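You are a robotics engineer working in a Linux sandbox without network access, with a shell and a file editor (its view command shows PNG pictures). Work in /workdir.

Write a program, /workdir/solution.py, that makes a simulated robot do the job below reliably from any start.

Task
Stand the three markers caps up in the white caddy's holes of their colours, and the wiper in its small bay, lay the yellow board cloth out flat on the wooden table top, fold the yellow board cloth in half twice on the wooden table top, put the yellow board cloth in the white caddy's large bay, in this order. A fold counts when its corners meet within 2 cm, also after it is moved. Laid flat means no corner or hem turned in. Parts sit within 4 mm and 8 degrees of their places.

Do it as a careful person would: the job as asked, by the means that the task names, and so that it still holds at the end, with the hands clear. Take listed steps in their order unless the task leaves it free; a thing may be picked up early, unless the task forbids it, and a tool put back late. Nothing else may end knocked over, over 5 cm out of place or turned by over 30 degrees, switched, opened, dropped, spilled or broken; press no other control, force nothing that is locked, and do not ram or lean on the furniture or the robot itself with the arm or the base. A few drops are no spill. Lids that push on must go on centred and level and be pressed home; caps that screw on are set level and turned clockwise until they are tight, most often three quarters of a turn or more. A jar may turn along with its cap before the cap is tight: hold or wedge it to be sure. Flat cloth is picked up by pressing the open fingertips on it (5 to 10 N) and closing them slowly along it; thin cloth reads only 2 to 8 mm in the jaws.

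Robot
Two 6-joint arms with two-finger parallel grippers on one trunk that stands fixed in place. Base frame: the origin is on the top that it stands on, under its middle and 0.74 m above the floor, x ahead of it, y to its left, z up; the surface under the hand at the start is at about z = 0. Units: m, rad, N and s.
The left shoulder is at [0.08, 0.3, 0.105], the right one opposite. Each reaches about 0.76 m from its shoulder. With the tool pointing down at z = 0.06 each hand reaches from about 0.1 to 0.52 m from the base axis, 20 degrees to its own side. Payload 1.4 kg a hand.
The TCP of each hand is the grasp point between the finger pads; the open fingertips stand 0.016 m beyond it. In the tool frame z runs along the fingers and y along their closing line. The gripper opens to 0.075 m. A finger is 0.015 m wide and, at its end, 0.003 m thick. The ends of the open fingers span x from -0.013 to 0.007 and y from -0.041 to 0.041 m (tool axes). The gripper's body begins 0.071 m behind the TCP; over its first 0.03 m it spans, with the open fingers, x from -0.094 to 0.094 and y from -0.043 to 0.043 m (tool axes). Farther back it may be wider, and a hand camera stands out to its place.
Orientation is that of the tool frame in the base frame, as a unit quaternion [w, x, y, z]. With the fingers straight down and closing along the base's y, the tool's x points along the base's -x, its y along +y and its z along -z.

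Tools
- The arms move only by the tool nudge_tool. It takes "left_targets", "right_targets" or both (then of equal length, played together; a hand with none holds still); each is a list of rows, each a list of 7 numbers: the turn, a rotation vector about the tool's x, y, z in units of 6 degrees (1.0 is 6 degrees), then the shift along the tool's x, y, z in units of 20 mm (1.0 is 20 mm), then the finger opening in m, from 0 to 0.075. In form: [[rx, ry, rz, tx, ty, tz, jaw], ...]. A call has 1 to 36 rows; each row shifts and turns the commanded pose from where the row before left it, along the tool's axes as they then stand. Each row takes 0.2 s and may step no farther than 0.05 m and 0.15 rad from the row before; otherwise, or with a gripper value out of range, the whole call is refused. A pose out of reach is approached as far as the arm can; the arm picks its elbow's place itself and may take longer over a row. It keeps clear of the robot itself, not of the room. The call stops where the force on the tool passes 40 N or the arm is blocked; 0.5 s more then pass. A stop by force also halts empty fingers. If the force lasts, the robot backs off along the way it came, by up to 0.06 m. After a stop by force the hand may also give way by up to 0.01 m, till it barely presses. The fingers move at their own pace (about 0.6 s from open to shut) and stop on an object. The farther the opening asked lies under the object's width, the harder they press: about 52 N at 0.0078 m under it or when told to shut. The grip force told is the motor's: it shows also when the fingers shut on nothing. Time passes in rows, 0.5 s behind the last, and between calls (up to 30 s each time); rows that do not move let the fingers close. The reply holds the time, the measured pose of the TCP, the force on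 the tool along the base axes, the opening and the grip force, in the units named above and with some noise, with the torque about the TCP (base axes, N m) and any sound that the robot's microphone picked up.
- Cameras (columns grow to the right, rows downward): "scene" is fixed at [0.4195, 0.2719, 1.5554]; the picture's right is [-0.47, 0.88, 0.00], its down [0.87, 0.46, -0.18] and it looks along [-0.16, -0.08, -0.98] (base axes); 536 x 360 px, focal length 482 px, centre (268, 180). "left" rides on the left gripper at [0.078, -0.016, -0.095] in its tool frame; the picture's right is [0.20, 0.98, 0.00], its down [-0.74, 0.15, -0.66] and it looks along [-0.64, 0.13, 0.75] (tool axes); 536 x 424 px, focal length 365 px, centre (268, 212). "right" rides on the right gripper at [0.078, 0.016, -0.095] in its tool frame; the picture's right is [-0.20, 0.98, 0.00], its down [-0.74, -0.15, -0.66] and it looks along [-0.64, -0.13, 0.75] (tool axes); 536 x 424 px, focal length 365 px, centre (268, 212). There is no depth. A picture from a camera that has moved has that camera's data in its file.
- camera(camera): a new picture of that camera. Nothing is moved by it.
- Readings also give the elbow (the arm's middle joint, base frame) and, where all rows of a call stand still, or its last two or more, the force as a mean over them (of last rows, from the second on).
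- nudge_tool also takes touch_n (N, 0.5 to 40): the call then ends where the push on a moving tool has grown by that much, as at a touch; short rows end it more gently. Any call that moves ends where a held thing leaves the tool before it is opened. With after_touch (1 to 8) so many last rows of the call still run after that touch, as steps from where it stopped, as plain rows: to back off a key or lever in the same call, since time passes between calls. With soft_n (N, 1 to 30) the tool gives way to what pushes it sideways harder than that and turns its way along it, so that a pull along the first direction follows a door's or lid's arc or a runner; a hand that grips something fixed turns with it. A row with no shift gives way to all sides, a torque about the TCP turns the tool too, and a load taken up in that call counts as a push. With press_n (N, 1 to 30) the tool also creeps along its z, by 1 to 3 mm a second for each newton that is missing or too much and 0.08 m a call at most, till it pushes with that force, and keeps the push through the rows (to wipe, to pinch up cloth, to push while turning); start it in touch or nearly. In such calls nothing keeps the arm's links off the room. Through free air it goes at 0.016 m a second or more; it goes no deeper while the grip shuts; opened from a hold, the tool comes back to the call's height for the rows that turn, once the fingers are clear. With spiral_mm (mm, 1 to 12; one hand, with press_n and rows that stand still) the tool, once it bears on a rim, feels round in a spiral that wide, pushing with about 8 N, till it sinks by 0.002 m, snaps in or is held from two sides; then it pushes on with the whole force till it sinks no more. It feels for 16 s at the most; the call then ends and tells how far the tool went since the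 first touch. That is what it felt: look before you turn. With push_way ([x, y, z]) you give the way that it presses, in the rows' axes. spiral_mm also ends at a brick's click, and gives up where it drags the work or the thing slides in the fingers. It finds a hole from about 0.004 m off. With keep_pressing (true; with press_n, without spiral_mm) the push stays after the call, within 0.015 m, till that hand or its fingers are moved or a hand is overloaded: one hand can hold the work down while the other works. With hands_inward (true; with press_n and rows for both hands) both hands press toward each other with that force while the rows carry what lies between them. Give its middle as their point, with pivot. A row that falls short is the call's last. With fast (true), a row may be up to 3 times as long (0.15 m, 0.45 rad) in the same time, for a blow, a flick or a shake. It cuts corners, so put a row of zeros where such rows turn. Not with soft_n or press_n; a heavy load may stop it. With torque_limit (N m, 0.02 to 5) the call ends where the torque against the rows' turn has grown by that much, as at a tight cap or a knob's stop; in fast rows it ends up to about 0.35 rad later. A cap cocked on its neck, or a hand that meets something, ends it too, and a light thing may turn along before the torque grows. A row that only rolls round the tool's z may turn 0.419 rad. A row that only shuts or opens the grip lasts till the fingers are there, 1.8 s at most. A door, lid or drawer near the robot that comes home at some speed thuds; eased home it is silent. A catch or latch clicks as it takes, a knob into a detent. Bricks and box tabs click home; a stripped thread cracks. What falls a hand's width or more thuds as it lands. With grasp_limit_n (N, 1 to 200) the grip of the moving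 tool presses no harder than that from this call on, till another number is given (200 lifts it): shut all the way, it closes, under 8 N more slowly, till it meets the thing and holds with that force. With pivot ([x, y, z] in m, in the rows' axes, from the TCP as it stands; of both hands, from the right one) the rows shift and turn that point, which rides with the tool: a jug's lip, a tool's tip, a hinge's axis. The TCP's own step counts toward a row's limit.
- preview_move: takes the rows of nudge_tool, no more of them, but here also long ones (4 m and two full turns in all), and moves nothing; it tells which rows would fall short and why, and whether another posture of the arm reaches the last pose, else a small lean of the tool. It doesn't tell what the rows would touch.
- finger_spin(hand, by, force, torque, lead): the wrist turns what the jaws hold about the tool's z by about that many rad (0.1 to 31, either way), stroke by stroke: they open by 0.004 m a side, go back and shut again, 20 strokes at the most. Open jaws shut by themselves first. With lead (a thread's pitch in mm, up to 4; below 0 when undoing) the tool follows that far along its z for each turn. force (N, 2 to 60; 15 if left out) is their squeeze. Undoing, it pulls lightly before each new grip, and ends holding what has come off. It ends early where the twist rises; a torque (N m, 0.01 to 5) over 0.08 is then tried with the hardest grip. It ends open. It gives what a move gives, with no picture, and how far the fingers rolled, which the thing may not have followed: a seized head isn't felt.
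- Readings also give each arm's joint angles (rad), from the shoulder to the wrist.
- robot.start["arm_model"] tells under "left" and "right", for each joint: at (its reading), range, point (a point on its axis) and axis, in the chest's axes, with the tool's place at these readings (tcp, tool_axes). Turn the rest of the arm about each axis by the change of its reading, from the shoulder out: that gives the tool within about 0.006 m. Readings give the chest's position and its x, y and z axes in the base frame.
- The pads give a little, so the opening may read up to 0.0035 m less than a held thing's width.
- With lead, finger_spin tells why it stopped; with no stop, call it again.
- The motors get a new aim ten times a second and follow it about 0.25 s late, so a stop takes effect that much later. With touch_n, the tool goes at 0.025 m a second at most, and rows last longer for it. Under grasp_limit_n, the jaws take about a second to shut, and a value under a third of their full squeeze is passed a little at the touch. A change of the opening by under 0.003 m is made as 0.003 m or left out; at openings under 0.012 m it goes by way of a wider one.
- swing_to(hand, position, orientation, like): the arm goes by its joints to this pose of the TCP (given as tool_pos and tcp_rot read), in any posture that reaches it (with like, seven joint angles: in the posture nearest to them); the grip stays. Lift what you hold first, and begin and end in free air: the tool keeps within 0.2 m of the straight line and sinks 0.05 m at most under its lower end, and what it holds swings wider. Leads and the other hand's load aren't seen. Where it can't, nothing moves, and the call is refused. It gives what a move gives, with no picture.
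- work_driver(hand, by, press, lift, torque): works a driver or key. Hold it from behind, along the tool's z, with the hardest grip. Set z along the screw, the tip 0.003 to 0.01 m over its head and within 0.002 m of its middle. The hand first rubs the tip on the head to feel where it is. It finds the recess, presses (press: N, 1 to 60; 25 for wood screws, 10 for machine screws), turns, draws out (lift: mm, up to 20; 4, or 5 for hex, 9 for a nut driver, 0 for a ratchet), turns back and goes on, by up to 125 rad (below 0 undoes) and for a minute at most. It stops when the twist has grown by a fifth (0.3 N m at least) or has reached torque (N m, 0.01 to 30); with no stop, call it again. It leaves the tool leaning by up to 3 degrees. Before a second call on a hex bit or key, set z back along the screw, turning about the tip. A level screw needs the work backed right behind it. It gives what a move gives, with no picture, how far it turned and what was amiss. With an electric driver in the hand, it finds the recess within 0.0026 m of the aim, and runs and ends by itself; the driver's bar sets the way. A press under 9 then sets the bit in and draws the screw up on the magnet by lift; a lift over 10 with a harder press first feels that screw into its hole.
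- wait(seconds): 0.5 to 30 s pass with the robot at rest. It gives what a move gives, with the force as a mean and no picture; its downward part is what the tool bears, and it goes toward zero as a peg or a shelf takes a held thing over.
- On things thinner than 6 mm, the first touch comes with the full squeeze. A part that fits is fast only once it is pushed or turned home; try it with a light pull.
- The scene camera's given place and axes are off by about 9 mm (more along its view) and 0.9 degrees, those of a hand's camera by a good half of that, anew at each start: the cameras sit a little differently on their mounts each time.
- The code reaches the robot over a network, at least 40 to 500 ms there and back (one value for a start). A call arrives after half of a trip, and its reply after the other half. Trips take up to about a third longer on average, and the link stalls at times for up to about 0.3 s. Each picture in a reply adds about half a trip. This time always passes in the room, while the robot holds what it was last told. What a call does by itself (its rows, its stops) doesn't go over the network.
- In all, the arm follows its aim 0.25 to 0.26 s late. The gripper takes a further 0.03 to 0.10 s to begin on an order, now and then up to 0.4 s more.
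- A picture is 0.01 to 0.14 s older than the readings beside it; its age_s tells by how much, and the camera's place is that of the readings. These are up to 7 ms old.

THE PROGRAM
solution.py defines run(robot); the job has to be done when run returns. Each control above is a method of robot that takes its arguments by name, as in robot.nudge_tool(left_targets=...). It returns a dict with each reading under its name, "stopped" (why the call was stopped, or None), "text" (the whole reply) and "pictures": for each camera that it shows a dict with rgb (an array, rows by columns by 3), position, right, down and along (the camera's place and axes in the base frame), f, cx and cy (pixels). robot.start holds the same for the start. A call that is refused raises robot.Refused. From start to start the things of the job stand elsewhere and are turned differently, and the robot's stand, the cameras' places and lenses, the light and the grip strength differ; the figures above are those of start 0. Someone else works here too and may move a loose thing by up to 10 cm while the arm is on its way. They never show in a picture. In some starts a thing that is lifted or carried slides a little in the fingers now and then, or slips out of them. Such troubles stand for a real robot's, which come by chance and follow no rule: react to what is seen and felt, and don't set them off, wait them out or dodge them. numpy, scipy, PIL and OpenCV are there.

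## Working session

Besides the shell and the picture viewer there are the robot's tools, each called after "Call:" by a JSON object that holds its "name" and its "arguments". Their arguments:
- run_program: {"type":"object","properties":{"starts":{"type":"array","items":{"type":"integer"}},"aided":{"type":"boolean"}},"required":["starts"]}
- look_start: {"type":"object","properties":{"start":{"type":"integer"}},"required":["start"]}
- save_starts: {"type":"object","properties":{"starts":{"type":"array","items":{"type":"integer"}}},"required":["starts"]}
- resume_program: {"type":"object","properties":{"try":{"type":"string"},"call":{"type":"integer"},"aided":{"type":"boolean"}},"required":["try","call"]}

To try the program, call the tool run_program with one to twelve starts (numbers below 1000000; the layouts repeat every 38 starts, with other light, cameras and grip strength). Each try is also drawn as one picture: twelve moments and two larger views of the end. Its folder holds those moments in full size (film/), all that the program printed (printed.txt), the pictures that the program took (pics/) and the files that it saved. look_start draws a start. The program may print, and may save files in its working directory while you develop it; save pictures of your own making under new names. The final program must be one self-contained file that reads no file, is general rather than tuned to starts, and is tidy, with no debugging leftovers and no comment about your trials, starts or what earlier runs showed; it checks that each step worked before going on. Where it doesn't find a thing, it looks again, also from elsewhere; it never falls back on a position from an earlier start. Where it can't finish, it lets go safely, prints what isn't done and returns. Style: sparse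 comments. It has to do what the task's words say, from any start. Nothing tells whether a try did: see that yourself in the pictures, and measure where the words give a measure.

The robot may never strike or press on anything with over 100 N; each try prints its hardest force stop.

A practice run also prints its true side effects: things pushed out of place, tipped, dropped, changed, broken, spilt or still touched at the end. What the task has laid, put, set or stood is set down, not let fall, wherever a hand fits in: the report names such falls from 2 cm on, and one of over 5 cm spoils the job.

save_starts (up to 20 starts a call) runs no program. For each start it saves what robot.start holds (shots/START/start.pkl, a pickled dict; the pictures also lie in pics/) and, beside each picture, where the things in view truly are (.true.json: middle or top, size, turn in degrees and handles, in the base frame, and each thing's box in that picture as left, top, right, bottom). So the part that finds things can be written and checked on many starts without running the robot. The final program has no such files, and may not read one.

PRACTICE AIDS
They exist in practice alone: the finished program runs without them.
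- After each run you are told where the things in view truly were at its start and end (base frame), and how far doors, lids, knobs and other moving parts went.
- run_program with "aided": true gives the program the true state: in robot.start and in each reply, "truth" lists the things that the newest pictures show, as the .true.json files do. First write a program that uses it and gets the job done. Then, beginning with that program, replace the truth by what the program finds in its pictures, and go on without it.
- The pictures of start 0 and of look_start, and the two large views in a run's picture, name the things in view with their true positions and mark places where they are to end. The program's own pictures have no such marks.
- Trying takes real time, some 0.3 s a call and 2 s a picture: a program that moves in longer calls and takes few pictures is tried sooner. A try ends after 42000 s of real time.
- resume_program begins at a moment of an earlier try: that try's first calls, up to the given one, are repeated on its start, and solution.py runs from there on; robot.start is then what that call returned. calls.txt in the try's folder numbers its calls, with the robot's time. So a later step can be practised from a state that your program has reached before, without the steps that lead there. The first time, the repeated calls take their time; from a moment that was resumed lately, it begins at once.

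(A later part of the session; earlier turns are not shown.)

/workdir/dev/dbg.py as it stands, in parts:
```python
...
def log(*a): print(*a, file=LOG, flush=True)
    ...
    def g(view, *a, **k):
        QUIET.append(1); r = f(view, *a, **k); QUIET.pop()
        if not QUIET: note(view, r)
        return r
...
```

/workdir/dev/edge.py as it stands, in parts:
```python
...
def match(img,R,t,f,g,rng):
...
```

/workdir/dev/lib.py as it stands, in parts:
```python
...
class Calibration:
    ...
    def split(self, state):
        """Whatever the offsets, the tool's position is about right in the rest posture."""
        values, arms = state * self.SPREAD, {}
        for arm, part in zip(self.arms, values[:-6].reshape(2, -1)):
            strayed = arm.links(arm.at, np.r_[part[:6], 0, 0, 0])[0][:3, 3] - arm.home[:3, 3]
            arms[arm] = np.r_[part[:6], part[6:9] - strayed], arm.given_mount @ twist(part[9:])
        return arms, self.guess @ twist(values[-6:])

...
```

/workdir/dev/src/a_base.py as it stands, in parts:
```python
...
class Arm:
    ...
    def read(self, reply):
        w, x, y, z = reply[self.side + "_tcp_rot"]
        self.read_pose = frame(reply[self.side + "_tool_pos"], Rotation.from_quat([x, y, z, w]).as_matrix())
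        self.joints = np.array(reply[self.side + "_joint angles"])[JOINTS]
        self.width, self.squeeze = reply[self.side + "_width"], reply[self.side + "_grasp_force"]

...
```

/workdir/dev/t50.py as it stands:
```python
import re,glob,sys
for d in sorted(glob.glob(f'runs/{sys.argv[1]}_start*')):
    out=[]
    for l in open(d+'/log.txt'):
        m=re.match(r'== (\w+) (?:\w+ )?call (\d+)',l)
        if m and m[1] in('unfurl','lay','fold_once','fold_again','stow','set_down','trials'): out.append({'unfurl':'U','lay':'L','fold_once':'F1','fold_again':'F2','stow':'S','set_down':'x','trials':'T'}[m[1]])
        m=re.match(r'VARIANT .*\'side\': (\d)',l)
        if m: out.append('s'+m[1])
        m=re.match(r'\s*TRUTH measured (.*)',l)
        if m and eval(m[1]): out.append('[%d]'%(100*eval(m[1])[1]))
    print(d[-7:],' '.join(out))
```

```bash
cd /workdir && grep -h VARIANT runs/061_start*/log.txt; python3 dev/t50.py 061 | cut -c1-330
```

```text
VARIANT h1=0.1, h2=0.045, stroke='after', stow=True 13:24:08
VARIANT h1=0.06, h2=0.065, stroke='after', stow=False 13:24:38
VARIANT h1=0.1, h2=0.065, stroke='none', stow=True 13:24:08
VARIANT h1=0.06, h2=0.065, stroke='none', stow=True 13:24:09
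VARIANT h1=0.1, h2=0.045, stroke='first', stow=False 13:24:38
VARIANT h1=0.06, h2=0.045, stroke='first', stow=False 13:24:33
VARIANT h1=0.1, h2=0.065, stroke='none', stow=False 13:24:34
VARIANT h1=0.1, h2=0.03, stroke='first', stow=True 13:24:06
VARIANT h1=0.06, h2=0.03, stroke='after', stow=True 13:24:08
VARIANT h1=0.06, h2=0.03, stroke='after', stow=False 13:24:37
VARIANT h1=0.1, h2=0.03, stroke='after', stow=False 13:24:31
VARIANT h1=0.06, h2=0.045, stroke='after', stow=True 13:24:08
start70 [28] U L [75] L [95] [97] L [99] [100] F1 [52] F2 [27] S [28] U x x
start71 [28] U L [80] L [98] [100] F1 [51] F2 [26] U x [23] U L [70] L x
start72 [28] U L [70] L [86] x [86] x [86] U x [22] U L [81] L [98] [98] F1 [52] F2 x
start73 [28] U L x [60] U L [39] U L [54] U L x
start74 [28] U L [73] L [86] L [98] [99] L [97] [99] F1 [51] F2 [27] U x x
start75 [28] U L [68] L [89] L [98] [99] F1 [52] F2 [27] U x x
start76 [28] U L [78] L [96] [97] F1 [51] F2 [27] U x [21] U L [88] L x
start77 [28] U L [78] L [97] [99] L [93] [99] L [99] [100] F1 x
start78 [28] U L [50] U L [55] U L [61] U L [73] U L x
start79 [28] U L [81] L [97] [100] F1 [51] F2 x [46] U L [60] U L [63] U L x
start80 [28] U L [79] L [97] [99] F1 [51] F2 [27] U x [22] U L [96] L [99] [100] F1 [50] F2 [26] U L x
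start81 [28] U L [68] L [86] L [97] [100] F1 [51] F2 [27] S [27] U x [26] U x x
```

```bash
cd /workdir && sed -i 's/TRUTH (FLAT|RESULT \\w+|dragged|closed|swing|hover)/TRUTH (FLAT|RESULT \\w+|dragged|closed|swing|hover|before|patted|sight)/' dev/t59.py && for d in runs/061_start*; do echo $d $(grep -h VARIANT $d/log.txt); done; python3 dev/t59.py 061 | grep -v sight | cut -c1-220
```

```text
runs/061_start70 VARIANT h1=0.1, h2=0.045, stroke='after', stow=True 13:24:08
runs/061_start71 VARIANT h1=0.06, h2=0.065, stroke='after', stow=False 13:24:38
runs/061_start72 VARIANT h1=0.1, h2=0.065, stroke='none', stow=True 13:24:08
runs/061_start73 VARIANT h1=0.06, h2=0.065, stroke='none', stow=True 13:24:09
runs/061_start74 VARIANT h1=0.1, h2=0.045, stroke='first', stow=False 13:24:38
runs/061_start75 VARIANT h1=0.06, h2=0.045, stroke='first', stow=False 13:24:33
runs/061_start76 VARIANT h1=0.1, h2=0.065, stroke='none', stow=False 13:24:34
runs/061_start77 VARIANT h1=0.1, h2=0.03, stroke='first', stow=True 13:24:06
runs/061_start78 VARIANT h1=0.06, h2=0.03, stroke='after', stow=True 13:24:08
runs/061_start79 VARIANT h1=0.06, h2=0.03, stroke='after', stow=False 13:24:37
runs/061_start80 VARIANT h1=0.1, h2=0.03, stroke='after', stow=False 13:24:31
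runs/061_start81 VARIANT h1=0.06, h2=0.045, stroke='after', stow=True 13:24:08
   FLAT              NL 176 258 10 NR 220 -33  1 FR 510  12 -5 FL 467 300  1 | NL-FL -291 -42  9 NR-FR -290 -45  6 top 10
70 == fold_once call 326 14:
     scoop l follow 0.0 gap 10.0 tilt 2.8 w 1.6 True
     scoop r follow 0.0 gap 10.5 tilt 3.0 w 1.6 True
   before            NL 465 296  3 NR 496  15 13 FR 502  10  1 FL 467 299  1 | NL-FL   -2  -3  2 NR-FR   -6   5 12 top 13
   patted            NL 466 296  3 NR 496  15 13 FR 502  10  1 FL 469 299  1 | NL-FL   -3  -3  2 NR-FR   -6   5 12 top 13
   patted            NL 467 298  3 NR 497  15 11 FR 502  10  1 FL 469 299  1 | NL-FL   -2  -1  2 NR-FR   -5   5 10 top 13
   RESULT fold_once  NL 467 298  3 NR 497  15 11 FR 502  10  1 FL 469 299  1 | NL-FL   -2  -1  2 NR-FR   -5   5 10 top 13
70 == fold_again call 381 14
     scoop l follow 0.0 gap 8.9 tilt 5.0 w 2.1 True
      cover 0.00
   before            NL 514   7 15 NR 509   3  8 FR 513   1 -2 FL 515  17 14 | NL-FL   -1 -10  1 NR-FR   -4   2 10 | NL-NR    5   4  7 FL-FR    2  16 16 max 22 top 20
   patted            NL 514   7 15 NR 509   3  8 FR 513   1 -2 FL 515  17 14 | NL-FL   -1 -10  1 NR-FR   -4   2 10 | NL-NR    5   4  7 FL-FR    2  16 16 max 22 top 20
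   patted            NL 515   7 14 NR 509   3  8 FR 513   1 -2 FL 515  17 13 | NL-FL    0 -10  1 NR-FR   -4   2 10 | NL-NR    6   4  6 FL-FR    2  16 15 max 22 top 20
   patted            NL 515   7 14 NR 509   3  8 FR 513   1 -2 FL 515  17 13 | NL-FL    0 -10  1 NR-FR   -4   2 10 | NL-NR    6   4  6 FL-FR    2  16 15 max 22 top 18
   RESULT fold_again NL 515   7 14 NR 509   3  8 FR 513   1 -2 FL 515  17 13 | NL-FL    0 -10  1 NR-FR   -4   2 10 | NL-NR    6   4  6 FL-FR    2  16 15 max 22 top 18
70 == stow call 424 14:11:39
     scoop l follow 0.01 gap 12.3 tilt 9.2 w 2.3 True
   RESULT stow       NL 438 598 18 NR 431 593 11 FR 435 591  6 FL 446 618 13 | NL-FL   -8 -20  5 NR-FR   -4   2  5 | NL-NR    7   5  7 FL-FR   11  27  7 max 29 top 29
   FLAT              NL 181 262 11 NR 180 -30  1 FR 475 -27  1 FL 474 263  1 | NL-FL -293  -1 10 NR-FR -295  -3  0 top 12
71 == fold_once call 260 13:
     scoop l follow 0.0 gap 10.0 tilt 2.6 w 1.8 True
     scoop r follow 0.0 gap 8.5 tilt 2.9 w 1.8 True
   before            NL 473 257  2 NR 453 -19  5 FR 460 -29  1 FL 471 264  1 | NL-FL    2  -7  1 NR-FR   -7  10  4 top 13
   patted            NL 475 257  2 NR 453 -20  4 FR 460 -30  1 FL 472 263  1 | NL-FL    3  -6  1 NR-FR   -7  10  3 top 13
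   patted            NL 475 257  2 NR 453 -20  4 FR 460 -30  1 FL 472 263  1 | NL-FL    3  -6  1 NR-FR   -7  10  3 top 13
   RESULT fold_once  NL 475 257  2 NR 453 -20  4 FR 460 -30  1 FL 472 263  1 | NL-FL    3  -6  1 NR-FR   -7  10  3 top 13
71 == fold_again call 317 13
     scoop l follow 0.0 gap 10.0 tilt 4.7 w 2.0 True
      cover 0.00
   before            NL 462 -31 18 NR 452 -32  4 FR 460 -34  1 FL 460 -20 19 | NL-FL    2 -11 -1 NR-FR   -8   2  3 | NL-NR   10   1 14 FL-FR    0  14 18 max 22 top 28
   patted            NL 462 -31 18 NR 452 -32  3 FR 460 -34  1 FL 460 -20 19 | NL-FL    2 -11 -1 NR-FR   -8   2  2 | NL-NR   10   1 15 FL-FR    0  14 18 max 22 top 28
   patted            NL 462 -32 16 NR 452 -32  3 FR 460 -34  1 FL 461 -20 17 | NL-FL    1 -12 -1 NR-FR   -8   2  2 | NL-NR   10   0 13 FL-FR    1  14 16 max 21 top 28
   patted            NL 462 -32 16 NR 452 -32  3 FR 460 -34  1 FL 463 -21 17 | NL-FL   -1 -11 -1 NR-FR   -8   2  2 | NL-NR   10   0 13 FL-FR    3  13 16 max 20 top 21
   RESULT fold_again NL 462 -32 16 NR 452 -32  3 FR 460 -34  1 FL 463 -21 17 | NL-FL   -1 -11 -1 NR-FR   -8   2  2 | NL-NR   10   0 13 FL-FR    3  13 16 max 20 top 21
   FLAT              NL 202 263  1 NR 181 -16  1 FR 471 -47  1 FL 499 248  1 | NL-FL -297  15  0 NR-FR -290  31  0 top 13
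72 == fold_once call 389 14:
     scoop l follow 0.0 gap 10.9 tilt 2.8 w 0.5 True
     scoop r follow 0.0 gap 8.2 tilt 2.8 w 1.8 True
   before            NL 490 244  4 NR 458 -41  2 FR 455 -50  1 FL 498 242  3 | NL-FL   -8   2  1 NR-FR    3   9  1 top 12
   patted            NL 491 244  4 NR 458 -41  2 FR 455 -50  1 FL 499 243  3 | NL-FL   -8   1  1 NR-FR    3   9  1 top 12
   patted            NL 492 244  4 NR 458 -41  2 FR 455 -50  1 FL 499 243  3 | NL-FL   -7   1  1 NR-FR    3   9  1 top 12
   RESULT fold_once  NL 492 244  4 NR 458 -41  2 FR 455 -50  1 FL 499 243  3 | NL-FL   -7   1  1 NR-FR    3   9  1 top 12
72 == fold_again call 444 14
     scoop l follow 0.0 gap 8.2 tilt 4.8 w 2.1 True
      cover 0.05
   before            NL 429 -37 29 NR 466 -20  4 FR 457 -38  1 FL 524 125-32 | NL-FL  -95-162 61 NR-FR    9  18  3 | NL-NR  -37 -17 25 FL-FR   67 163-33 max 197 top 33
   patted            NL 429 -38 28 NR 466 -20  4 FR 457 -38  1 FL 525 126-32 | NL-FL  -96-164 60 NR-FR    9  18  3 | NL-NR  -37 -18 24 FL-FR   68 164-33 max 199 top 33
   patted            NL 429 -40 25 NR 466 -20  4 FR 457 -38  1 FL 525 125-32 | NL-FL  -96-165 57 NR-FR    9  18  3 | NL-NR  -37 -20 21 FL-FR   68 163-33 max 199 top 33
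   patted            NL 429 -40 26 NR 466 -20  4 FR 457 -38  1 FL 525 125-32 | NL-FL  -96-165 58 NR-FR    9  18  3 | NL-NR  -37 -20 22 FL-FR   68 163-33 max 199 top 33
   RESULT fold_again NL 429 -40 26 NR 466 -20  4 FR 457 -38  1 FL 525 125-32 | NL-FL  -96-165 58 NR-FR    9  18  3 | NL-NR  -37 -20 22 FL-FR   68 163-33 max 199 top 33
      !! put_away time
   FLAT              NL 179 266  1 NR 173 -26  1 FR 468 -37  1 FL 473 256  1 | NL-FL -294  10  0 NR-FR -295  11  0 top 9
74 == fold_once call 432 14:
     scoop l follow 0.0 gap 9.6 tilt 2.8 w 1.6 True
     scoop r follow 0.0 gap 11.5 tilt 2.6 w 1.5 True
   before            NL 460 257  7 NR 451 -18 25 FR 463 -36  1 FL 458 259  1 | NL-FL    2  -2  6 NR-FR  -12  18 24 top 25
   patted            NL 460 258  5 NR 452 -17 23 FR 463 -36  1 FL 459 259  1 | NL-FL    1  -1  4 NR-FR  -11  19 22 top 23
   patted            NL 460 258  6 NR 458 -23 22 FR 463 -36  1 FL 458 260  1 | NL-FL    2  -2  5 NR-FR   -5  13 21 top 22
   RESULT fold_once  NL 460 258  6 NR 458 -23 22 FR 463 -36  1 FL 458 260  1 | NL-FL    2  -2  5 NR-FR   -5  13 21 top 22
74 == fold_again call 487 14
     scoop l follow 0.0 gap 7.7 tilt 4.8 w 2.4 True
      cover 0.00
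   before            NL 471 -17 11 NR 459 -14  8 FR 458 -20  1 FL 464  -3 17 | NL-FL    7 -14 -6 NR-FR    1   6  7 | NL-NR   12  -3  3 FL-FR    6  17 16 max 24 top 22
   patted            NL 471 -17 11 NR 459 -14  8 FR 458 -20  1 FL 464  -3 17 | NL-FL    7 -14 -6 NR-FR    1   6  7 | NL-NR   12  -3  3 FL-FR    6  17 16 max 24 top 22
   patted            NL 472 -18  5 NR 459 -15  4 FR 458 -19  1 FL 466  -4 13 | NL-FL    6 -14 -8 NR-FR    1   4  3 | NL-NR   13  -3  1 FL-FR    8  15 12 max 20 top 22
   patted            NL 472 -18  5 NR 459 -15  4 FR 458 -19  1 FL 468  -6 14 | NL-FL    4 -12 -9 NR-FR    1   4  3 | NL-NR   13  -3  1 FL-FR   10  13 13 max 20 top 21
   RESULT fold_again NL 472 -18  5 NR 459 -15  4 FR 458 -19  1 FL 468  -6 14 | NL-FL    4 -12 -9 NR-FR    1   4  3 | NL-NR   13  -3  1 FL-FR   10  13 13 max 20 top 21
   FLAT              NL 203 270  2 NR 184 -24  1 FR 477 -42  1 FL 497 252  1 | NL-FL -294  18  1 NR-FR -293  18  0 top 7
75 == fold_once call 325 14:
     scoop l follow 0.0 gap 10.2 tilt 2.9 w 1.8 True
     scoop r follow 0.0 gap 9.5 tilt 2.8 w 1.6 True
   before            NL 491 243 15 NR 459 -36  3 FR 461 -46  1 FL 498 246  1 | NL-FL   -7  -3 14 NR-FR   -2  10  2 top 15
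   patted            NL 492 244 14 NR 459 -36  3 FR 461 -46  1 FL 498 246  1 | NL-FL   -6  -2 13 NR-FR   -2  10  2 top 14
   patted            NL 493 244 11 NR 459 -36  3 FR 461 -46  1 FL 499 246  1 | NL-FL   -6  -2 10 NR-FR   -2  10  2 top 14
   RESULT fold_once  NL 493 244 11 NR 459 -36  3 FR 461 -46  1 FL 499 246  1 | NL-FL   -6  -2 10 NR-FR   -2  10  2 top 14
75 == fold_again call 382 14
     scoop l follow 0.0 gap 8.6 tilt 4.6 w 1.8 True
      cover 0.00
   before            NL 452 -46  2 NR 455 -38  3 FR 458 -42  1 FL 452 -32  9 | NL-FL    0 -14 -7 NR-FR   -3   4  2 | NL-NR   -3  -8 -1 FL-FR   -6  10  8 max 15 top 27
   patted            NL 453 -47  2 NR 455 -38  3 FR 459 -42  1 FL 457 -32  8 | NL-FL   -4 -15 -6 NR-FR   -4   4  2 | NL-NR   -2  -9 -1 FL-FR   -2  10  7 max 16 top 27
   patted            NL 453 -47  2 NR 455 -38  3 FR 459 -42  1 FL 457 -32  8 | NL-FL   -4 -15 -6 NR-FR   -4   4  2 | NL-NR   -2  -9 -1 FL-FR   -2  10  7 max 16 top 27
   patted            NL 453 -47  2 NR 455 -38  3 FR 459 -42  1 FL 458 -33  7 | NL-FL   -5 -14 -5 NR-FR   -4   4  2 | NL-NR   -2  -9 -1 FL-FR   -1   9  6 max 15 top 24
   RESULT fold_again NL 453 -47  2 NR 455 -38  3 FR 459 -42  1 FL 458 -33  7 | NL-FL   -5 -14 -5 NR-FR   -4   4  2 | NL-NR   -2  -9 -1 FL-FR   -1   9  6 max 15 top 24
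   FLAT              NL 186 281 21 NR 193  -3  1 FR 481   4  1 FL 468 299  1 | NL-FL -282 -18 20 NR-FR -288  -7  0 top 21
76 == fold_once call 278 13:
     scoop l follow 0.0 gap 8.9 tilt 2.9 w 1.8 True
     scoop r follow 0.0 gap 9.6 tilt 2.7 w 1.8 True
   before            NL 460 301  2 NR 471   8  5 FR 474   8  1 FL 458 304  1 | NL-FL    2  -3  1 NR-FR   -3   0  4 top 12
   patted            NL 460 301  1 NR 472   9  5 FR 475   9  1 FL 458 304  1 | NL-FL    2  -3  0 NR-FR   -3   0  4 top 11
   patted            NL 460 301  1 NR 472   9  5 FR 475   9  1 FL 458 304  1 | NL-FL    2  -3  0 NR-FR   -3   0  4 top 11
   RESULT fold_once  NL 460 301  1 NR 472   9  5 FR 475   9  1 FL 458 304  1 | NL-FL    2  -3  0 NR-FR   -3   0  4 top 11
76 == fold_again call 333 13
     scoop l follow 0.0 gap 8.4 tilt 4.9 w 1.8 True
      cover 0.00
   before            NL 478  26 12 NR 471  12  5 FR 474  13  1 FL 477  30 13 | NL-FL    1  -4 -1 NR-FR   -3  -1  4 | NL-NR    7  14  7 FL-FR    3  17 12 max 21 top 20
   patted            NL 479  26 12 NR 471  12  5 FR 475  13  1 FL 477  31 13 | NL-FL    2  -5 -1 NR-FR   -4  -1  4 | NL-NR    8  14  7 FL-FR    2  18 12 max 21 top 20
   patted            NL 480  26 10 NR 472  12  4 FR 475  12  1 FL 479  30 11 | NL-FL    1  -4 -1 NR-FR   -3   0  3 | NL-NR    8  14  6 FL-FR    4  18 10 max 20 top 20
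   patted            NL 480  26 10 NR 472  12  4 FR 475  12  1 FL 479  30 11 | NL-FL    1  -4 -1 NR-FR   -3   0  3 | NL-NR    8  14  6 FL-FR    4  18 10 max 20 top 20
   RESULT fold_again NL 480  26 10 NR 472  12  4 FR 475  12  1 FL 479  30 11 | NL-FL    1  -4 -1 NR-FR   -3   0  3 | NL-NR    8  14  6 FL-FR    4  18 10 max 20 top 20
   FLAT              NL 191 255  5 NR 175 -38  3 FR 467 -57  1 FL 479 221 26 | NL-FL -288  34-21 NR-FR -292  19  2 top 26
77 == fold_once call 523 14:
     scoop l follow 0.0 gap 11.9 tilt 2.5 w 1.6 True
     scoop r follow 0.0 gap 9.1 tilt 2.9 w 0.2 True
   before            NL 483 207  9 NR 447 -67  7 FR 460 -62  1 FL 471 222 21 | NL-FL   12 -15-12 NR-FR  -13  -5  6 top 21
   patted            NL 485 209  9 NR 447 -68  7 FR 460 -62  1 FL 473 225 20 | NL-FL   12 -16-11 NR-FR  -13  -6  6 top 20
   patted            NL 485 211  8 NR 447 -68  7 FR 460 -62  1 FL 473 226 19 | NL-FL   12 -15-11 NR-FR  -13  -6  6 top 19
   RESULT fold_once  NL 485 211  8 NR 447 -68  7 FR 460 -62  1 FL 473 226 19 | NL-FL   12 -15-11 NR-FR  -13  -6  6 top 19
      !! put_away time
   FLAT              NL 197 266 16 NR 203 -27  1 FR 500 -14  1 FL 486 279  3 | NL-FL -289 -13 13 NR-FR -297 -13  0 top 16
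79 == fold_once call 292 13:
     scoop l follow 0.0 gap 9.0 tilt 2.9 w 1.8 True
     scoop r follow 0.0 gap 7.4 tilt 2.6 w 1.4 True
   before            NL 477 287  2 NR 488  -1  4 FR 492  -1  1 FL 471 294  2 | NL-FL    6  -7  0 NR-FR   -4   0  3 top 14
   patted            NL 479 287  2 NR 488  -1  4 FR 492  -1  1 FL 473 294  2 | NL-FL    6  -7  0 NR-FR   -4   0  3 top 14
   patted            NL 479 287  2 NR 488  -1  4 FR 492  -1  1 FL 473 294  2 | NL-FL    6  -7  0 NR-FR   -4   0  3 top 14
   RESULT fold_once  NL 479 287  2 NR 488  -1  4 FR 492  -1  1 FL 473 294  2 | NL-FL    6  -7  0 NR-FR   -4   0  3 top 14
79 == fold_again call 343 13
     scoop l follow 0.0 gap 9.8 tilt 4.7 w 1.8 True
      cover 0.15
      !! fold_over a layer was left behind
   FLAT              NL 189 258 25 NR 206 -29  4 FR 501  -1  1 FL 471 290  1 | NL-FL -282 -32 24 NR-FR -295 -28  3 top 25
80 == fold_once call 238 13:
     scoop l follow 0.0 gap 10.7 tilt 2.7 w 1.8 True
     scoop r follow 0.0 gap 9.7 tilt 2.7 w 1.5 True
   before            NL 470 284  3 NR 487  -4  3 FR 494  -4  1 FL 470 289  1 | NL-FL    0  -5  2 NR-FR   -7   0  2 top 13
   patted            NL 470 287  3 NR 487  -4  3 FR 494  -4  1 FL 470 289  1 | NL-FL    0  -2  2 NR-FR   -7   0  2 top 13
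   patted            NL 471 287  3 NR 487  -4  3 FR 494  -4  1 FL 470 289  1 | NL-FL    1  -2  2 NR-FR   -7   0  2 top 13
   RESULT fold_once  NL 471 287  3 NR 487  -4  3 FR 494  -4  1 FL 470 289  1 | NL-FL    1  -2  2 NR-FR   -7   0  2 top 13
80 == fold_again call 293 13
     scoop l follow 0.0 gap 8.0 tilt 4.8 w 2.0 True
      cover 0.00
   before            NL 495   8 19 NR 487  -2  3 FR 494  -1  1 FL 491  15 17 | NL-FL    4  -7  2 NR-FR   -7  -1  2 | NL-NR    8  10 16 FL-FR   -3  16 16 max 22 top 25
   patted            NL 495   8 19 NR 487  -2  3 FR 494  -1  1 FL 492  15 17 | NL-FL    3  -7  2 NR-FR   -7  -1  2 | NL-NR    8  10 16 FL-FR   -2  16 16 max 22 top 25
   patted            NL 496   8 17 NR 487  -2  3 FR 494  -1  1 FL 492  14 16 | NL-FL    4  -6  1 NR-FR   -7  -1  2 | NL-NR    9  10 14 FL-FR   -2  15 15 max 21 top 25
   patted            NL 495   7 18 NR 487  -2  3 FR 494  -1  1 FL 492  14 16 | NL-FL    3  -7  2 NR-FR   -7  -1  2 | NL-NR    8   9 15 FL-FR   -2  15 15 max 21 top 20
   RESULT fold_again NL 495   7 18 NR 487  -2  3 FR 494  -1  1 FL 492  14 16 | NL-FL    3  -7  2 NR-FR   -7  -1  2 | NL-NR    8   9 15 FL-FR   -2  15 15 max 21 top 20
   FLAT              NL 214 281  1 NR 177  -2 20 FR 451 -61  1 FL 499 229  4 | NL-FL -285  52 -3 NR-FR -274  59 19 top 20
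80 == fold_once call 477 14:
     scoop l follow 0.0 gap 9.9 tilt 2.6 w 1.8 True
     scoop r follow 0.0 gap 8.7 tilt 2.7 w 1.8 True
   before            NL 486 221 11 NR 444 -51  1 FR 422 -71  1 FL 484 218  4 | NL-FL    2   3  7 NR-FR   22  20  0 top 19
   patted            NL 486 221 10 NR 445 -53  1 FR 422 -71  1 FL 485 218  4 | NL-FL    1   3  6 NR-FR   23  18  0 top 19
   patted            NL 487 222  7 NR 445 -57  1 FR 423 -71  1 FL 486 218  2 | NL-FL    1   4  5 NR-FR   22  14  0 top 19
   RESULT fold_once  NL 487 222  7 NR 445 -57  1 FR 423 -71  1 FL 486 218  2 | NL-FL    1   4  5 NR-FR   22  14  0 top 19
80 == fold_again call 532 14
     scoop l follow 0.0 gap 10.0 tilt 4.7 w 2.0 True
      cover 0.00
   before            NL 431 -65  7 NR 443 -61  1 FR 423 -70  1 FL 434 -57 15 | NL-FL   -3  -8 -8 NR-FR   20   9  0 | NL-NR  -12  -4  6 FL-FR   11  13 14 max 22 top 28
   patted            NL 431 -65  7 NR 443 -61  1 FR 423 -70  1 FL 434 -57 15 | NL-FL   -3  -8 -8 NR-FR   20   9  0 | NL-NR  -12  -4  6 FL-FR   11  13 14 max 22 top 28
   patted            NL 433 -67  5 NR 444 -65  1 FR 424 -71  1 FL 436 -59 11 | NL-FL   -3  -8 -6 NR-FR   20   6  0 | NL-NR  -11  -2  4 FL-FR   12  12 10 max 20 top 28
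   patted            NL 429 -68  5 NR 440 -66  1 FR 421 -72  1 FL 433 -59 12 | NL-FL   -4  -9 -7 NR-FR   19   6  0 | NL-NR  -11  -2  4 FL-FR   12  13 11 max 20 top 23
   RESULT fold_again NL 429 -68  5 NR 440 -66  1 FR 421 -72  1 FL 433 -59 12 | NL-FL   -4  -9 -7 NR-FR   19   6  0 | NL-NR  -11  -2  4 FL-FR   12  13 11 max 20 top 23
   FLAT              NL 176 262  7 NR 206 -30  1 FR 503   3  1 FL 465 294  1 | NL-FL -289 -32  6 NR-FR -297 -33  0 top 9
81 == fold_once call 265 13:
     scoop l follow 0.0 gap 8.6 tilt 2.9 w 1.8 True
     scoop r follow 0.0 gap 9.1 tilt 3.0 w 1.6 True
   before            NL 461 288  7 NR 464  -2  3 FR 484   1  1 FL 457 298  1 | NL-FL    4 -10  6 NR-FR  -20  -3  2 top 16
   patted            NL 462 288  4 NR 464  -2  3 FR 484   1  1 FL 458 297  1 | NL-FL    4  -9  3 NR-FR  -20  -3  2 top 16
   patted            NL 462 288  4 NR 464  -2  3 FR 484   1  1 FL 458 297  1 | NL-FL    4  -9  3 NR-FR  -20  -3  2 top 16
   RESULT fold_once  NL 462 288  4 NR 464  -2  3 FR 484   1  1 FL 458 297  1 | NL-FL    4  -9  3 NR-FR  -20  -3  2 top 16
81 == fold_again call 320 13
     scoop l follow 0.0 gap 8.7 tilt 4.6 w 2.2 True
      cover 0.00
   before            NL 486   3  4 NR 470   1  2 FR 486   3  1 FL 482  12  9 | NL-FL    4  -9 -5 NR-FR  -16  -2  1 | NL-NR   16   2  2 FL-FR   -4   9  8 max 17 top 24
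   patted            NL 486   3  4 NR 470   1  2 FR 486   3  1 FL 482  12  9 | NL-FL    4  -9 -5 NR-FR  -16  -2  1 | NL-NR   16   2  2 FL-FR   -4   9  8 max 17 top 24
   patted            NL 486   3  4 NR 470   1  2 FR 486   3  1 FL 482  12  9 | NL-FL    4  -9 -5 NR-FR  -16  -2  1 | NL-NR   16   2  2 FL-FR   -4   9  8 max 17 top 24
   patted            NL 486   3  3 NR 470   1  2 FR 486   3  1 FL 488  11  9 | NL-FL   -2  -8 -6 NR-FR  -16  -2  1 | NL-NR   16   2  1 FL-FR    2   8  8 max 21 top 18
   RESULT fold_again NL 486   3  3 NR 470   1  2 FR 486   3  1 FL 488  11  9 | NL-FL   -2  -8 -6 NR-FR  -16  -2  1 | NL-NR   16   2  1 FL-FR    2   8  8 max 21 top 18
81 == stow call 363 14:03:12
     scoop l follow 0.01 gap 13.2 tilt 9.2 w 3.3 True
   RESULT stow       NL 449 606  8 NR 433 601  8 FR 446 595  6 FL 452 617 12 | NL-FL   -3 -11 -4 NR-FR  -13   6  2 | NL-NR   16   5  0 FL-FR    6  22  6 max 25 top 26
```

```bash
cd /workdir && cat > dev/t64.py <<'E'
import re,glob,sys,numpy as np
for d in sorted(sum([glob.glob(f'runs/{r}_start*') for r in sys.argv[1].split(',')],[])):
    L=open(d+'/log.txt').read().splitlines(); order=None; stage=None
    for i,l in enumerate(L):
        if l.startswith('=='): stage=l.split()[1]; k=0
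        m=re.match(r'\s*TRUTH FLAT (.*)',l)
        if m and eval(m[1]):
            C=np.array(eval(m[1])[0]); o=np.argsort(C[:,0]); order=sorted(o[:2],key=lambda k:-C[k,1])+sorted(o[2:],key=lambda k:C[k,1])
        m=re.match(r'\s*SIGHT (\w) (\d+) tips (\[.*?\]) corner (\[.*?\]) moved (\[.*?\])',l)
        if m and stage==sys.argv[2]:
            t=re.match(r'\s*TRUTH sight (.*)',L[i+1]); t=eval(t[1])
            if not t: print(d[-2:],'no truth'); continue
            NL,NR,FR,FL=np.array(t[0])[order]; tips,c,mv=map(lambda s:np.array(eval(s)),m.groups()[2:])
            f=lambda v:'%4d%4d'%tuple(v[:2]); g=lambda v:'%4d%4d%4d'%tuple(v)
            if stage=='fold_once':
                N,F=(NL,FL) if m[1]=='l' else (NR,FR)
                print(d[-2:],m[1],m[2],'tips',g(tips),'sight-F',f(c-F),'moved',f(mv),'N-tips',g(N-tips),'N-F',g(N-F))
            else: print(d[-2:],m[1],m[2],'tips',g(tips),'sight-FR',f(c-FR),'sight-NR',f(c-NR),'moved',f(mv),'NL-tips',g(NL-tips),'FL-tips',g(FL-tips))
E
python3 dev/t64.py 061 fold_once; python3 dev/t64.py 061 fold_again
```

```text
70 l 339 tips  374 247  79 sight-F   -6   7 moved   -2   0 N-tips   15  22  19 N-F  -76 -29  97
70 r 340 tips  397  48  81 sight-F   -6   9 moved    2   0 N-tips    8 -46   5 N-F  -95  -6  85
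70 l 344 tips  445 257  14 sight-F   -6   4 moved    2  -2 N-tips   13  14  11 N-F   -9 -28  24
70 r 345 tips  472  58   9 sight-F   -4   3 moved    2  -2 N-tips    3 -42  10 N-F  -24   5  18
71 l 273 tips  379 218  61 sight-F   -1  -2 moved   -6   0 N-tips   -4  21  35 N-F  -90 -25  95
71 r 274 tips  377  15  63 sight-F   -3  -1 moved  -11   0 N-tips   -5 -36   5 N-F  -91   8  67
71 l 278 tips  445 219  12 sight-F   -2  -1 moved    2   1 N-tips   -2  22  35 N-F  -25 -23  46
71 r 279 tips  443  15  13 sight-F   -3  -1 moved    0   0 N-tips    9 -32   4 N-F  -11  12  16
72 l 402 tips  400 202  81 sight-F    0   2 moved   -7   1 N-tips    4  42  13 N-F  -88   1  92
72 r 403 tips  379   8  82 sight-F    4   9 moved  -12   1 N-tips  -20 -41  -2 N-F  -93  17  78
72 l 407 tips  469 200  12 sight-F    0  -1 moved    2  -4 N-tips    6  40  18 N-F  -19  -2  24
72 r 408 tips  443   5  12 sight-F    1   9 moved    1   0 N-tips   15 -43  -4 N-F    2  12   7
74 l 445 tips  368 219  80 sight-F   -7   4 moved  -13   0 N-tips  -14  34   7 N-F -101  -4  86
74 r 446 tips  368  14  83 sight-F   -5   6 moved  -13   0 N-tips  -11 -25  -1 N-F  -96  27  81
74 l 450 tips  430 216  12 sight-F   -6   3 moved    4  -2 N-tips   -2  30  23 N-F  -30 -10  34
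74 r 451 tips  430  13  12 sight-F   -2   0 moved    5  -5 N-tips  -11 -21   3 N-F  -37  29  14
75 l 338 tips  397 209  62 sight-F   -2   0 moved   -5   0 N-tips   -6  37  11 N-F  -99  -2  72
75 r 339 tips  383   6  64 sight-F   -2   4 moved  -14   1 N-tips    7 -33  -1 N-F  -70  19  62
75 l 343 tips  465 206  12 sight-F   -2   2 moved    4   1 N-tips    5  31  17 N-F  -24 -10  28
75 r 344 tips  444   2  12 sight-F   -1   4 moved    2   0 N-tips   15 -30  -3 N-F   -2  18   8
76 l 291 tips  376 242  79 sight-F   -1  -8 moved   -7   0 N-tips   -2  49  16 N-F  -84 -12  94
76 r 292 tips  383  50  83 sight-F   -5  -5 moved   -7   0 N-tips   -1 -47   9 N-F  -92  -7  91
76 l 296 tips  441 246  12 sight-F   -2   0 moved    0   8 N-tips    6  47  18 N-F  -12 -10  29
76 r 297 tips  451  53  11 sight-F   -2   0 moved    4   4 N-tips    8 -46  11 N-F  -16  -2  21
77 l 536 tips  387 197  78 sight-F    6  -1 moved  -11 -15 N-tips   13  34   3 N-F  -70  14  55
77 r 537 tips  371  -3  81 sight-F   -3  11 moved  -10   1 N-tips   -4 -42  19 N-F  -87  16  99
77 l 541 tips  458 174  12 sight-F    8  -6 moved   -2  -8 N-tips   23  25 -11 N-F   15 -15 -26
77 r 542 tips  438  -9  12 sight-F   -3   5 moved    3  -6 N-tips    1 -42  24 N-F  -18  11  35
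79 l 306 tips  396 225  60 sight-F    4 -17 moved  -13   0 N-tips   -5  32  34 N-F  -78 -33  91
79 r 307 tips  397  23  62 sight-F   -4  -4 moved   -4  11 N-tips   -4 -39   5 N-F  -98 -11  66
79 l 311 tips  454 231  12 sight-F    4   0 moved    0  16 N-tips   -5  31  34 N-F  -20 -27  43
79 r 312 tips  470  35  12 sight-F   -2  -4 moved    4  -1 N-tips    9 -39   5 N-F  -13   1  16
80 l 251 tips  378 229  80 sight-F   -1  -2 moved   -5   0 N-tips    9  46  15 N-F  -77 -14  94
80 r 252 tips  395  36  83 sight-F   -5  -2 moved   -5   0 N-tips   19 -37   1 N-F  -79   2  83
80 l 256 tips  450 240  11 sight-F   -1  -4 moved    3   0 N-tips   10  29  -7 N-F   -7 -22   3
80 r 257 tips  468  42  16 sight-F   -1  -5 moved    4  -2 N-tips   13 -39   2 N-F  -12   5  17
80 l 490 tips  397 197  78 sight-F   -1   9 moved  -11   2 N-tips    3  47  13 N-F  -84  26  86
80 r 491 tips  362   1  82 sight-F    7  16 moved  -21   3 N-tips   -3 -25  22 N-F  -61  46 103
80 l 495 tips  460 184  12 sight-F   -1  -2 moved    0 -11 N-tips   11  45  13 N-F  -13  11  19
80 r 496 tips  419  -8  13 sight-F    7  16 moved    1   0 N-tips   -7 -23  25 N-F   -9  39  37
81 l 278 tips  378 240  60 sight-F    0  -7 moved   -8  -1 N-tips   -6  33  22 N-F  -84 -26  81
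81 r 279 tips  399  35  61 sight-F   -2  -3 moved   -7   3 N-tips   14 -34   2 N-F  -80  -5  62
81 l 283 tips  443 244  11 sight-F    1   0 moved    0   7 N-tips    0  34  22 N-F  -13 -21  32
81 r 284 tips  474  54  32 sight-F   -9  -7 moved   -3   0 N-tips   -7 -35  -4 N-F  -30  10  27
70 l 395 tips  416 101  44 sight-FR   -5   5 sight-NR    1   1 moved    0   4 NL-tips   74   3   9 FL-tips   76   6   1
70 l 398 tips  425  26  18 sight-FR   -6   4 sight-NR    1   2 moved    1  -7 NL-tips   74  -4  12 FL-tips   77   3   7
71 l 331 tips  393  63  63 sight-FR   -3  -3 sight-NR    4 -11 moved   -1  11 NL-tips   75  -5   0 FL-tips   72   8  -5
71 l 334 tips  389  -2  18 sight-FR   -5  -4 sight-NR    3  -6 moved    0  -8 NL-tips   71 -18   4 FL-tips   68  -6   9
72 l 458 tips  401  52  65 sight-FR   -2   1 sight-NR  -12 -16 moved   -1  19 NL-tips   43  15  15 FL-tips  122 157 -69
72 l 461 tips  391  -6  14 sight-FR   -1   4 sight-NR  -11 -14 moved    0   0 NL-tips   45  16  13 FL-tips  135 130 -44
74 l 501 tips  390  62  46 sight-FR    3   4 sight-NR    8 -11 moved   -4  21 NL-tips   74 -10  11 FL-tips   71   4   9
74 l 504 tips  392   3  15 sight-FR    3   3 sight-NR    6  -8 moved    0  -4 NL-tips   74 -14  13 FL-tips   69   0  17
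75 l 396 tips  402  54  45 sight-FR   -3   0 sight-NR    0  -8 moved   -1  10 NL-tips   61 -17  14 FL-tips   65  -9   5
75 l 399 tips  391  -8  14 sight-FR   -3  -2 sight-NR    1  -6 moved   -1  -6 NL-tips   59 -19  17 FL-tips   61 -12  17
76 l 347 tips  401  97  64 sight-FR   -1  -3 sight-NR    2  -3 moved   -2   7 NL-tips   68 -16  -9 FL-tips   71  -2  -5
76 l 350 tips  404  28  14 sight-FR   -1  -2 sight-NR    2  -2 moved    0  -2 NL-tips   71  -1   0 FL-tips   71   4   4
80 l 307 tips  413  84  30 sight-FR   -7   0 sight-NR    0   0 moved   -1   5 NL-tips   76  12   7 FL-tips   71  13   1
80 l 310 tips  417   9  15 sight-FR   -8   2 sight-NR   -1   3 moved    0   0 NL-tips   77   4  11 FL-tips   73   9   6
80 l 546 tips  378  34  29 sight-FR    7  -1 sight-NR  -15 -16 moved    0   6 NL-tips   65 -23   4 FL-tips   70 -12   4
80 l 549 tips  363 -38  15 sight-FR    8   6 sight-NR  -12  -4 moved    0   0 NL-tips   66 -24   6 FL-tips   68 -14   9
81 l 334 tips  406  89  46 sight-FR   -6   0 sight-NR   11   1 moved    1  12 NL-tips   70   6  14 FL-tips   68  10   3
81 l 337 tips  409  27  13 sight-FR   -4  -2 sight-NR   12   0 moved    0  -4 NL-tips   68  -7  15 FL-tips   68   0   8
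```

View /workdir/runs/061_start81/film.png

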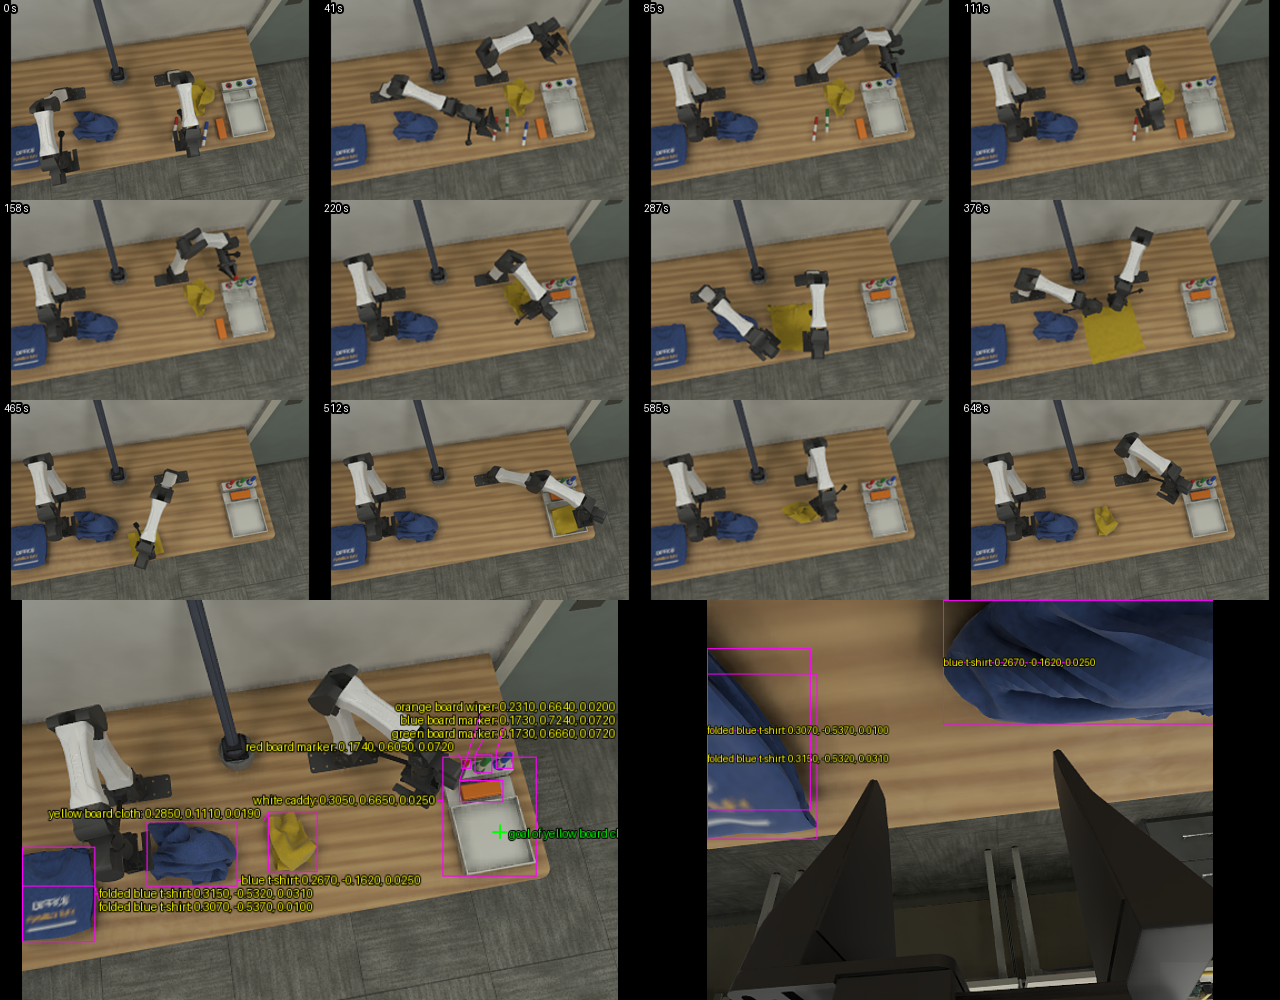

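```bash
cd /workdir && awk '$1>=276 && $1<=290' runs/061_start81/log.txt | cut -c1-200; echo; for s in 70 71 74 75 76 79 80 81 72 73 78; do echo "-- $s"; grep -E '^==|!!|Error' runs/061_start$s/log.txt | sed -n '/put_away/,$p' | cut -c1-70 | awk '{printf "%s; ", $0}' | sed 's/== //g; s/ call [0-9]* [0-9:]*//g; s/  */ /g' | cut -c1-900; echo; done
```

```text
276 camera left
277 camera right
278 camera left
279 camera right
280 t411.8 l5 [443.3 245.6  27.5] w1.8 g53 f-0 roll-0.1 r5 [473.7  51.7  48.2] w1.6 g53 f7 roll-3.0   
281 camera left
282 camera right
283 camera left
284 camera right
285 t413.4 l1 [446.9 249.9  27.2] w1.8 g53 f0 roll0.6 r1 [467.   44.5  25.5] w1.6 g53 f4 roll-0.3   
286 camera left
287 camera right
288 t414.6 l1 [447.1 253.2  27.1] w12.7 g0 f1 roll0.7 r1 [465.   40.2  19.8] w12.6 g0 f2 roll0.7   
289 t415.9 l1 [455.  256.7  26.1] w39.8 g0 f-0 roll0.1 r1 [472.2  37.2  19.2] w39.6 g0 f2 roll-0.1   
290 t417.1 l3 [466.3 257.2  76.3] w39.8 g0 f-1 roll-0.0 r3 [483.9  31.2  58. ] w39.6 g0 f2 roll-5.5   

-- 70
put_away; spread; unfurl; lay; spread; lay; smooth; spread; lay; smooth; fold_once; fold_again; stow; spread; unfurl; !! catch the hanging corner was not caught; set_down; !! put_away time; put_back; set_down; 

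-- 71
put_away; spread; unfurl; lay; spread; lay; smooth; fold_once; fold_again; spread; unfurl; !! catch the hanging corner was not caught; set_down; spread; unfurl; lay; spread; lay; !! put_away time; put_back; set_down; 

-- 74
put_away; spread; unfurl; lay; spread; lay; spread; lay; smooth; spread; lay; smooth; fold_once; fold_again; spread; unfurl; !! hover an arm was stopped on its way: the arm fell short; set_down; !! put_away time; put_back; set_down; 

-- 75
put_away; spread; unfurl; lay; spread; lay; spread; lay; smooth; fold_once; fold_again; spread; unfurl; !! catch the hanging corner was not caught; set_down; !! put_away time; put_back; set_down; 

-- 76
put_away; spread; unfurl; lay; spread; lay; smooth; fold_once; fold_again; spread; unfurl; !! catch the hanging corner was not caught; set_down; spread; unfurl; lay; spread; lay; !! put_away time; put_back; set_down; 

-- 79
put_away; spread; unfurl; lay; spread; lay; smooth; fold_once; fold_again; !! fold_over a layer was left behind; set_down; spread; unfurl; lay; spread; unfurl; lay; spread; unfurl; lay; !! put_away time; put_back; set_down; 

-- 80
put_away; spread; unfurl; lay; spread; lay; smooth; fold_once; fold_again; spread; unfurl; !! carry the cloth slipped out; set_down; !! carry the arm fell short; spread; unfurl; lay; spread; lay; smooth; fold_once; fold_again; spread; unfurl; lay; !! put_away time; put_back; set_down; 

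-- 81
put_away; spread; unfurl; lay; spread; lay; spread; lay; smooth; fold_once; fold_again; stow; spread; unfurl; !! hover an arm was stopped on its way: the arm fell short; set_down; spread; unfurl; !! catch the hanging corner was not caught; set_down; !! put_away time; put_back; set_down; 

-- 72
put_away; spread; unfurl; lay; spread; lay; spread; !! hover the cloth has moved; set_down; spread; !! hover the cloth has moved; set_down; spread; unfurl; !! hover an arm was stopped on its way: the arm fell short; set_down; spread; unfurl; lay; spread; lay; smooth; fold_once; fold_again; !! put_away time; put_back; set_down; 

-- 73
put_away; spread; unfurl; lay; !! carry the cloth slipped out; set_down; spread; unfurl; lay; spread; unfurl; lay; spread; unfurl; lay; !! put_away time; put_back; set_down; 

-- 78
put_away; spread; unfurl; lay; spread; unfurl; lay; spread; unfurl; lay; spread; unfurl; lay; spread; unfurl; lay; !! put_away time; put_back; set_down; 
```

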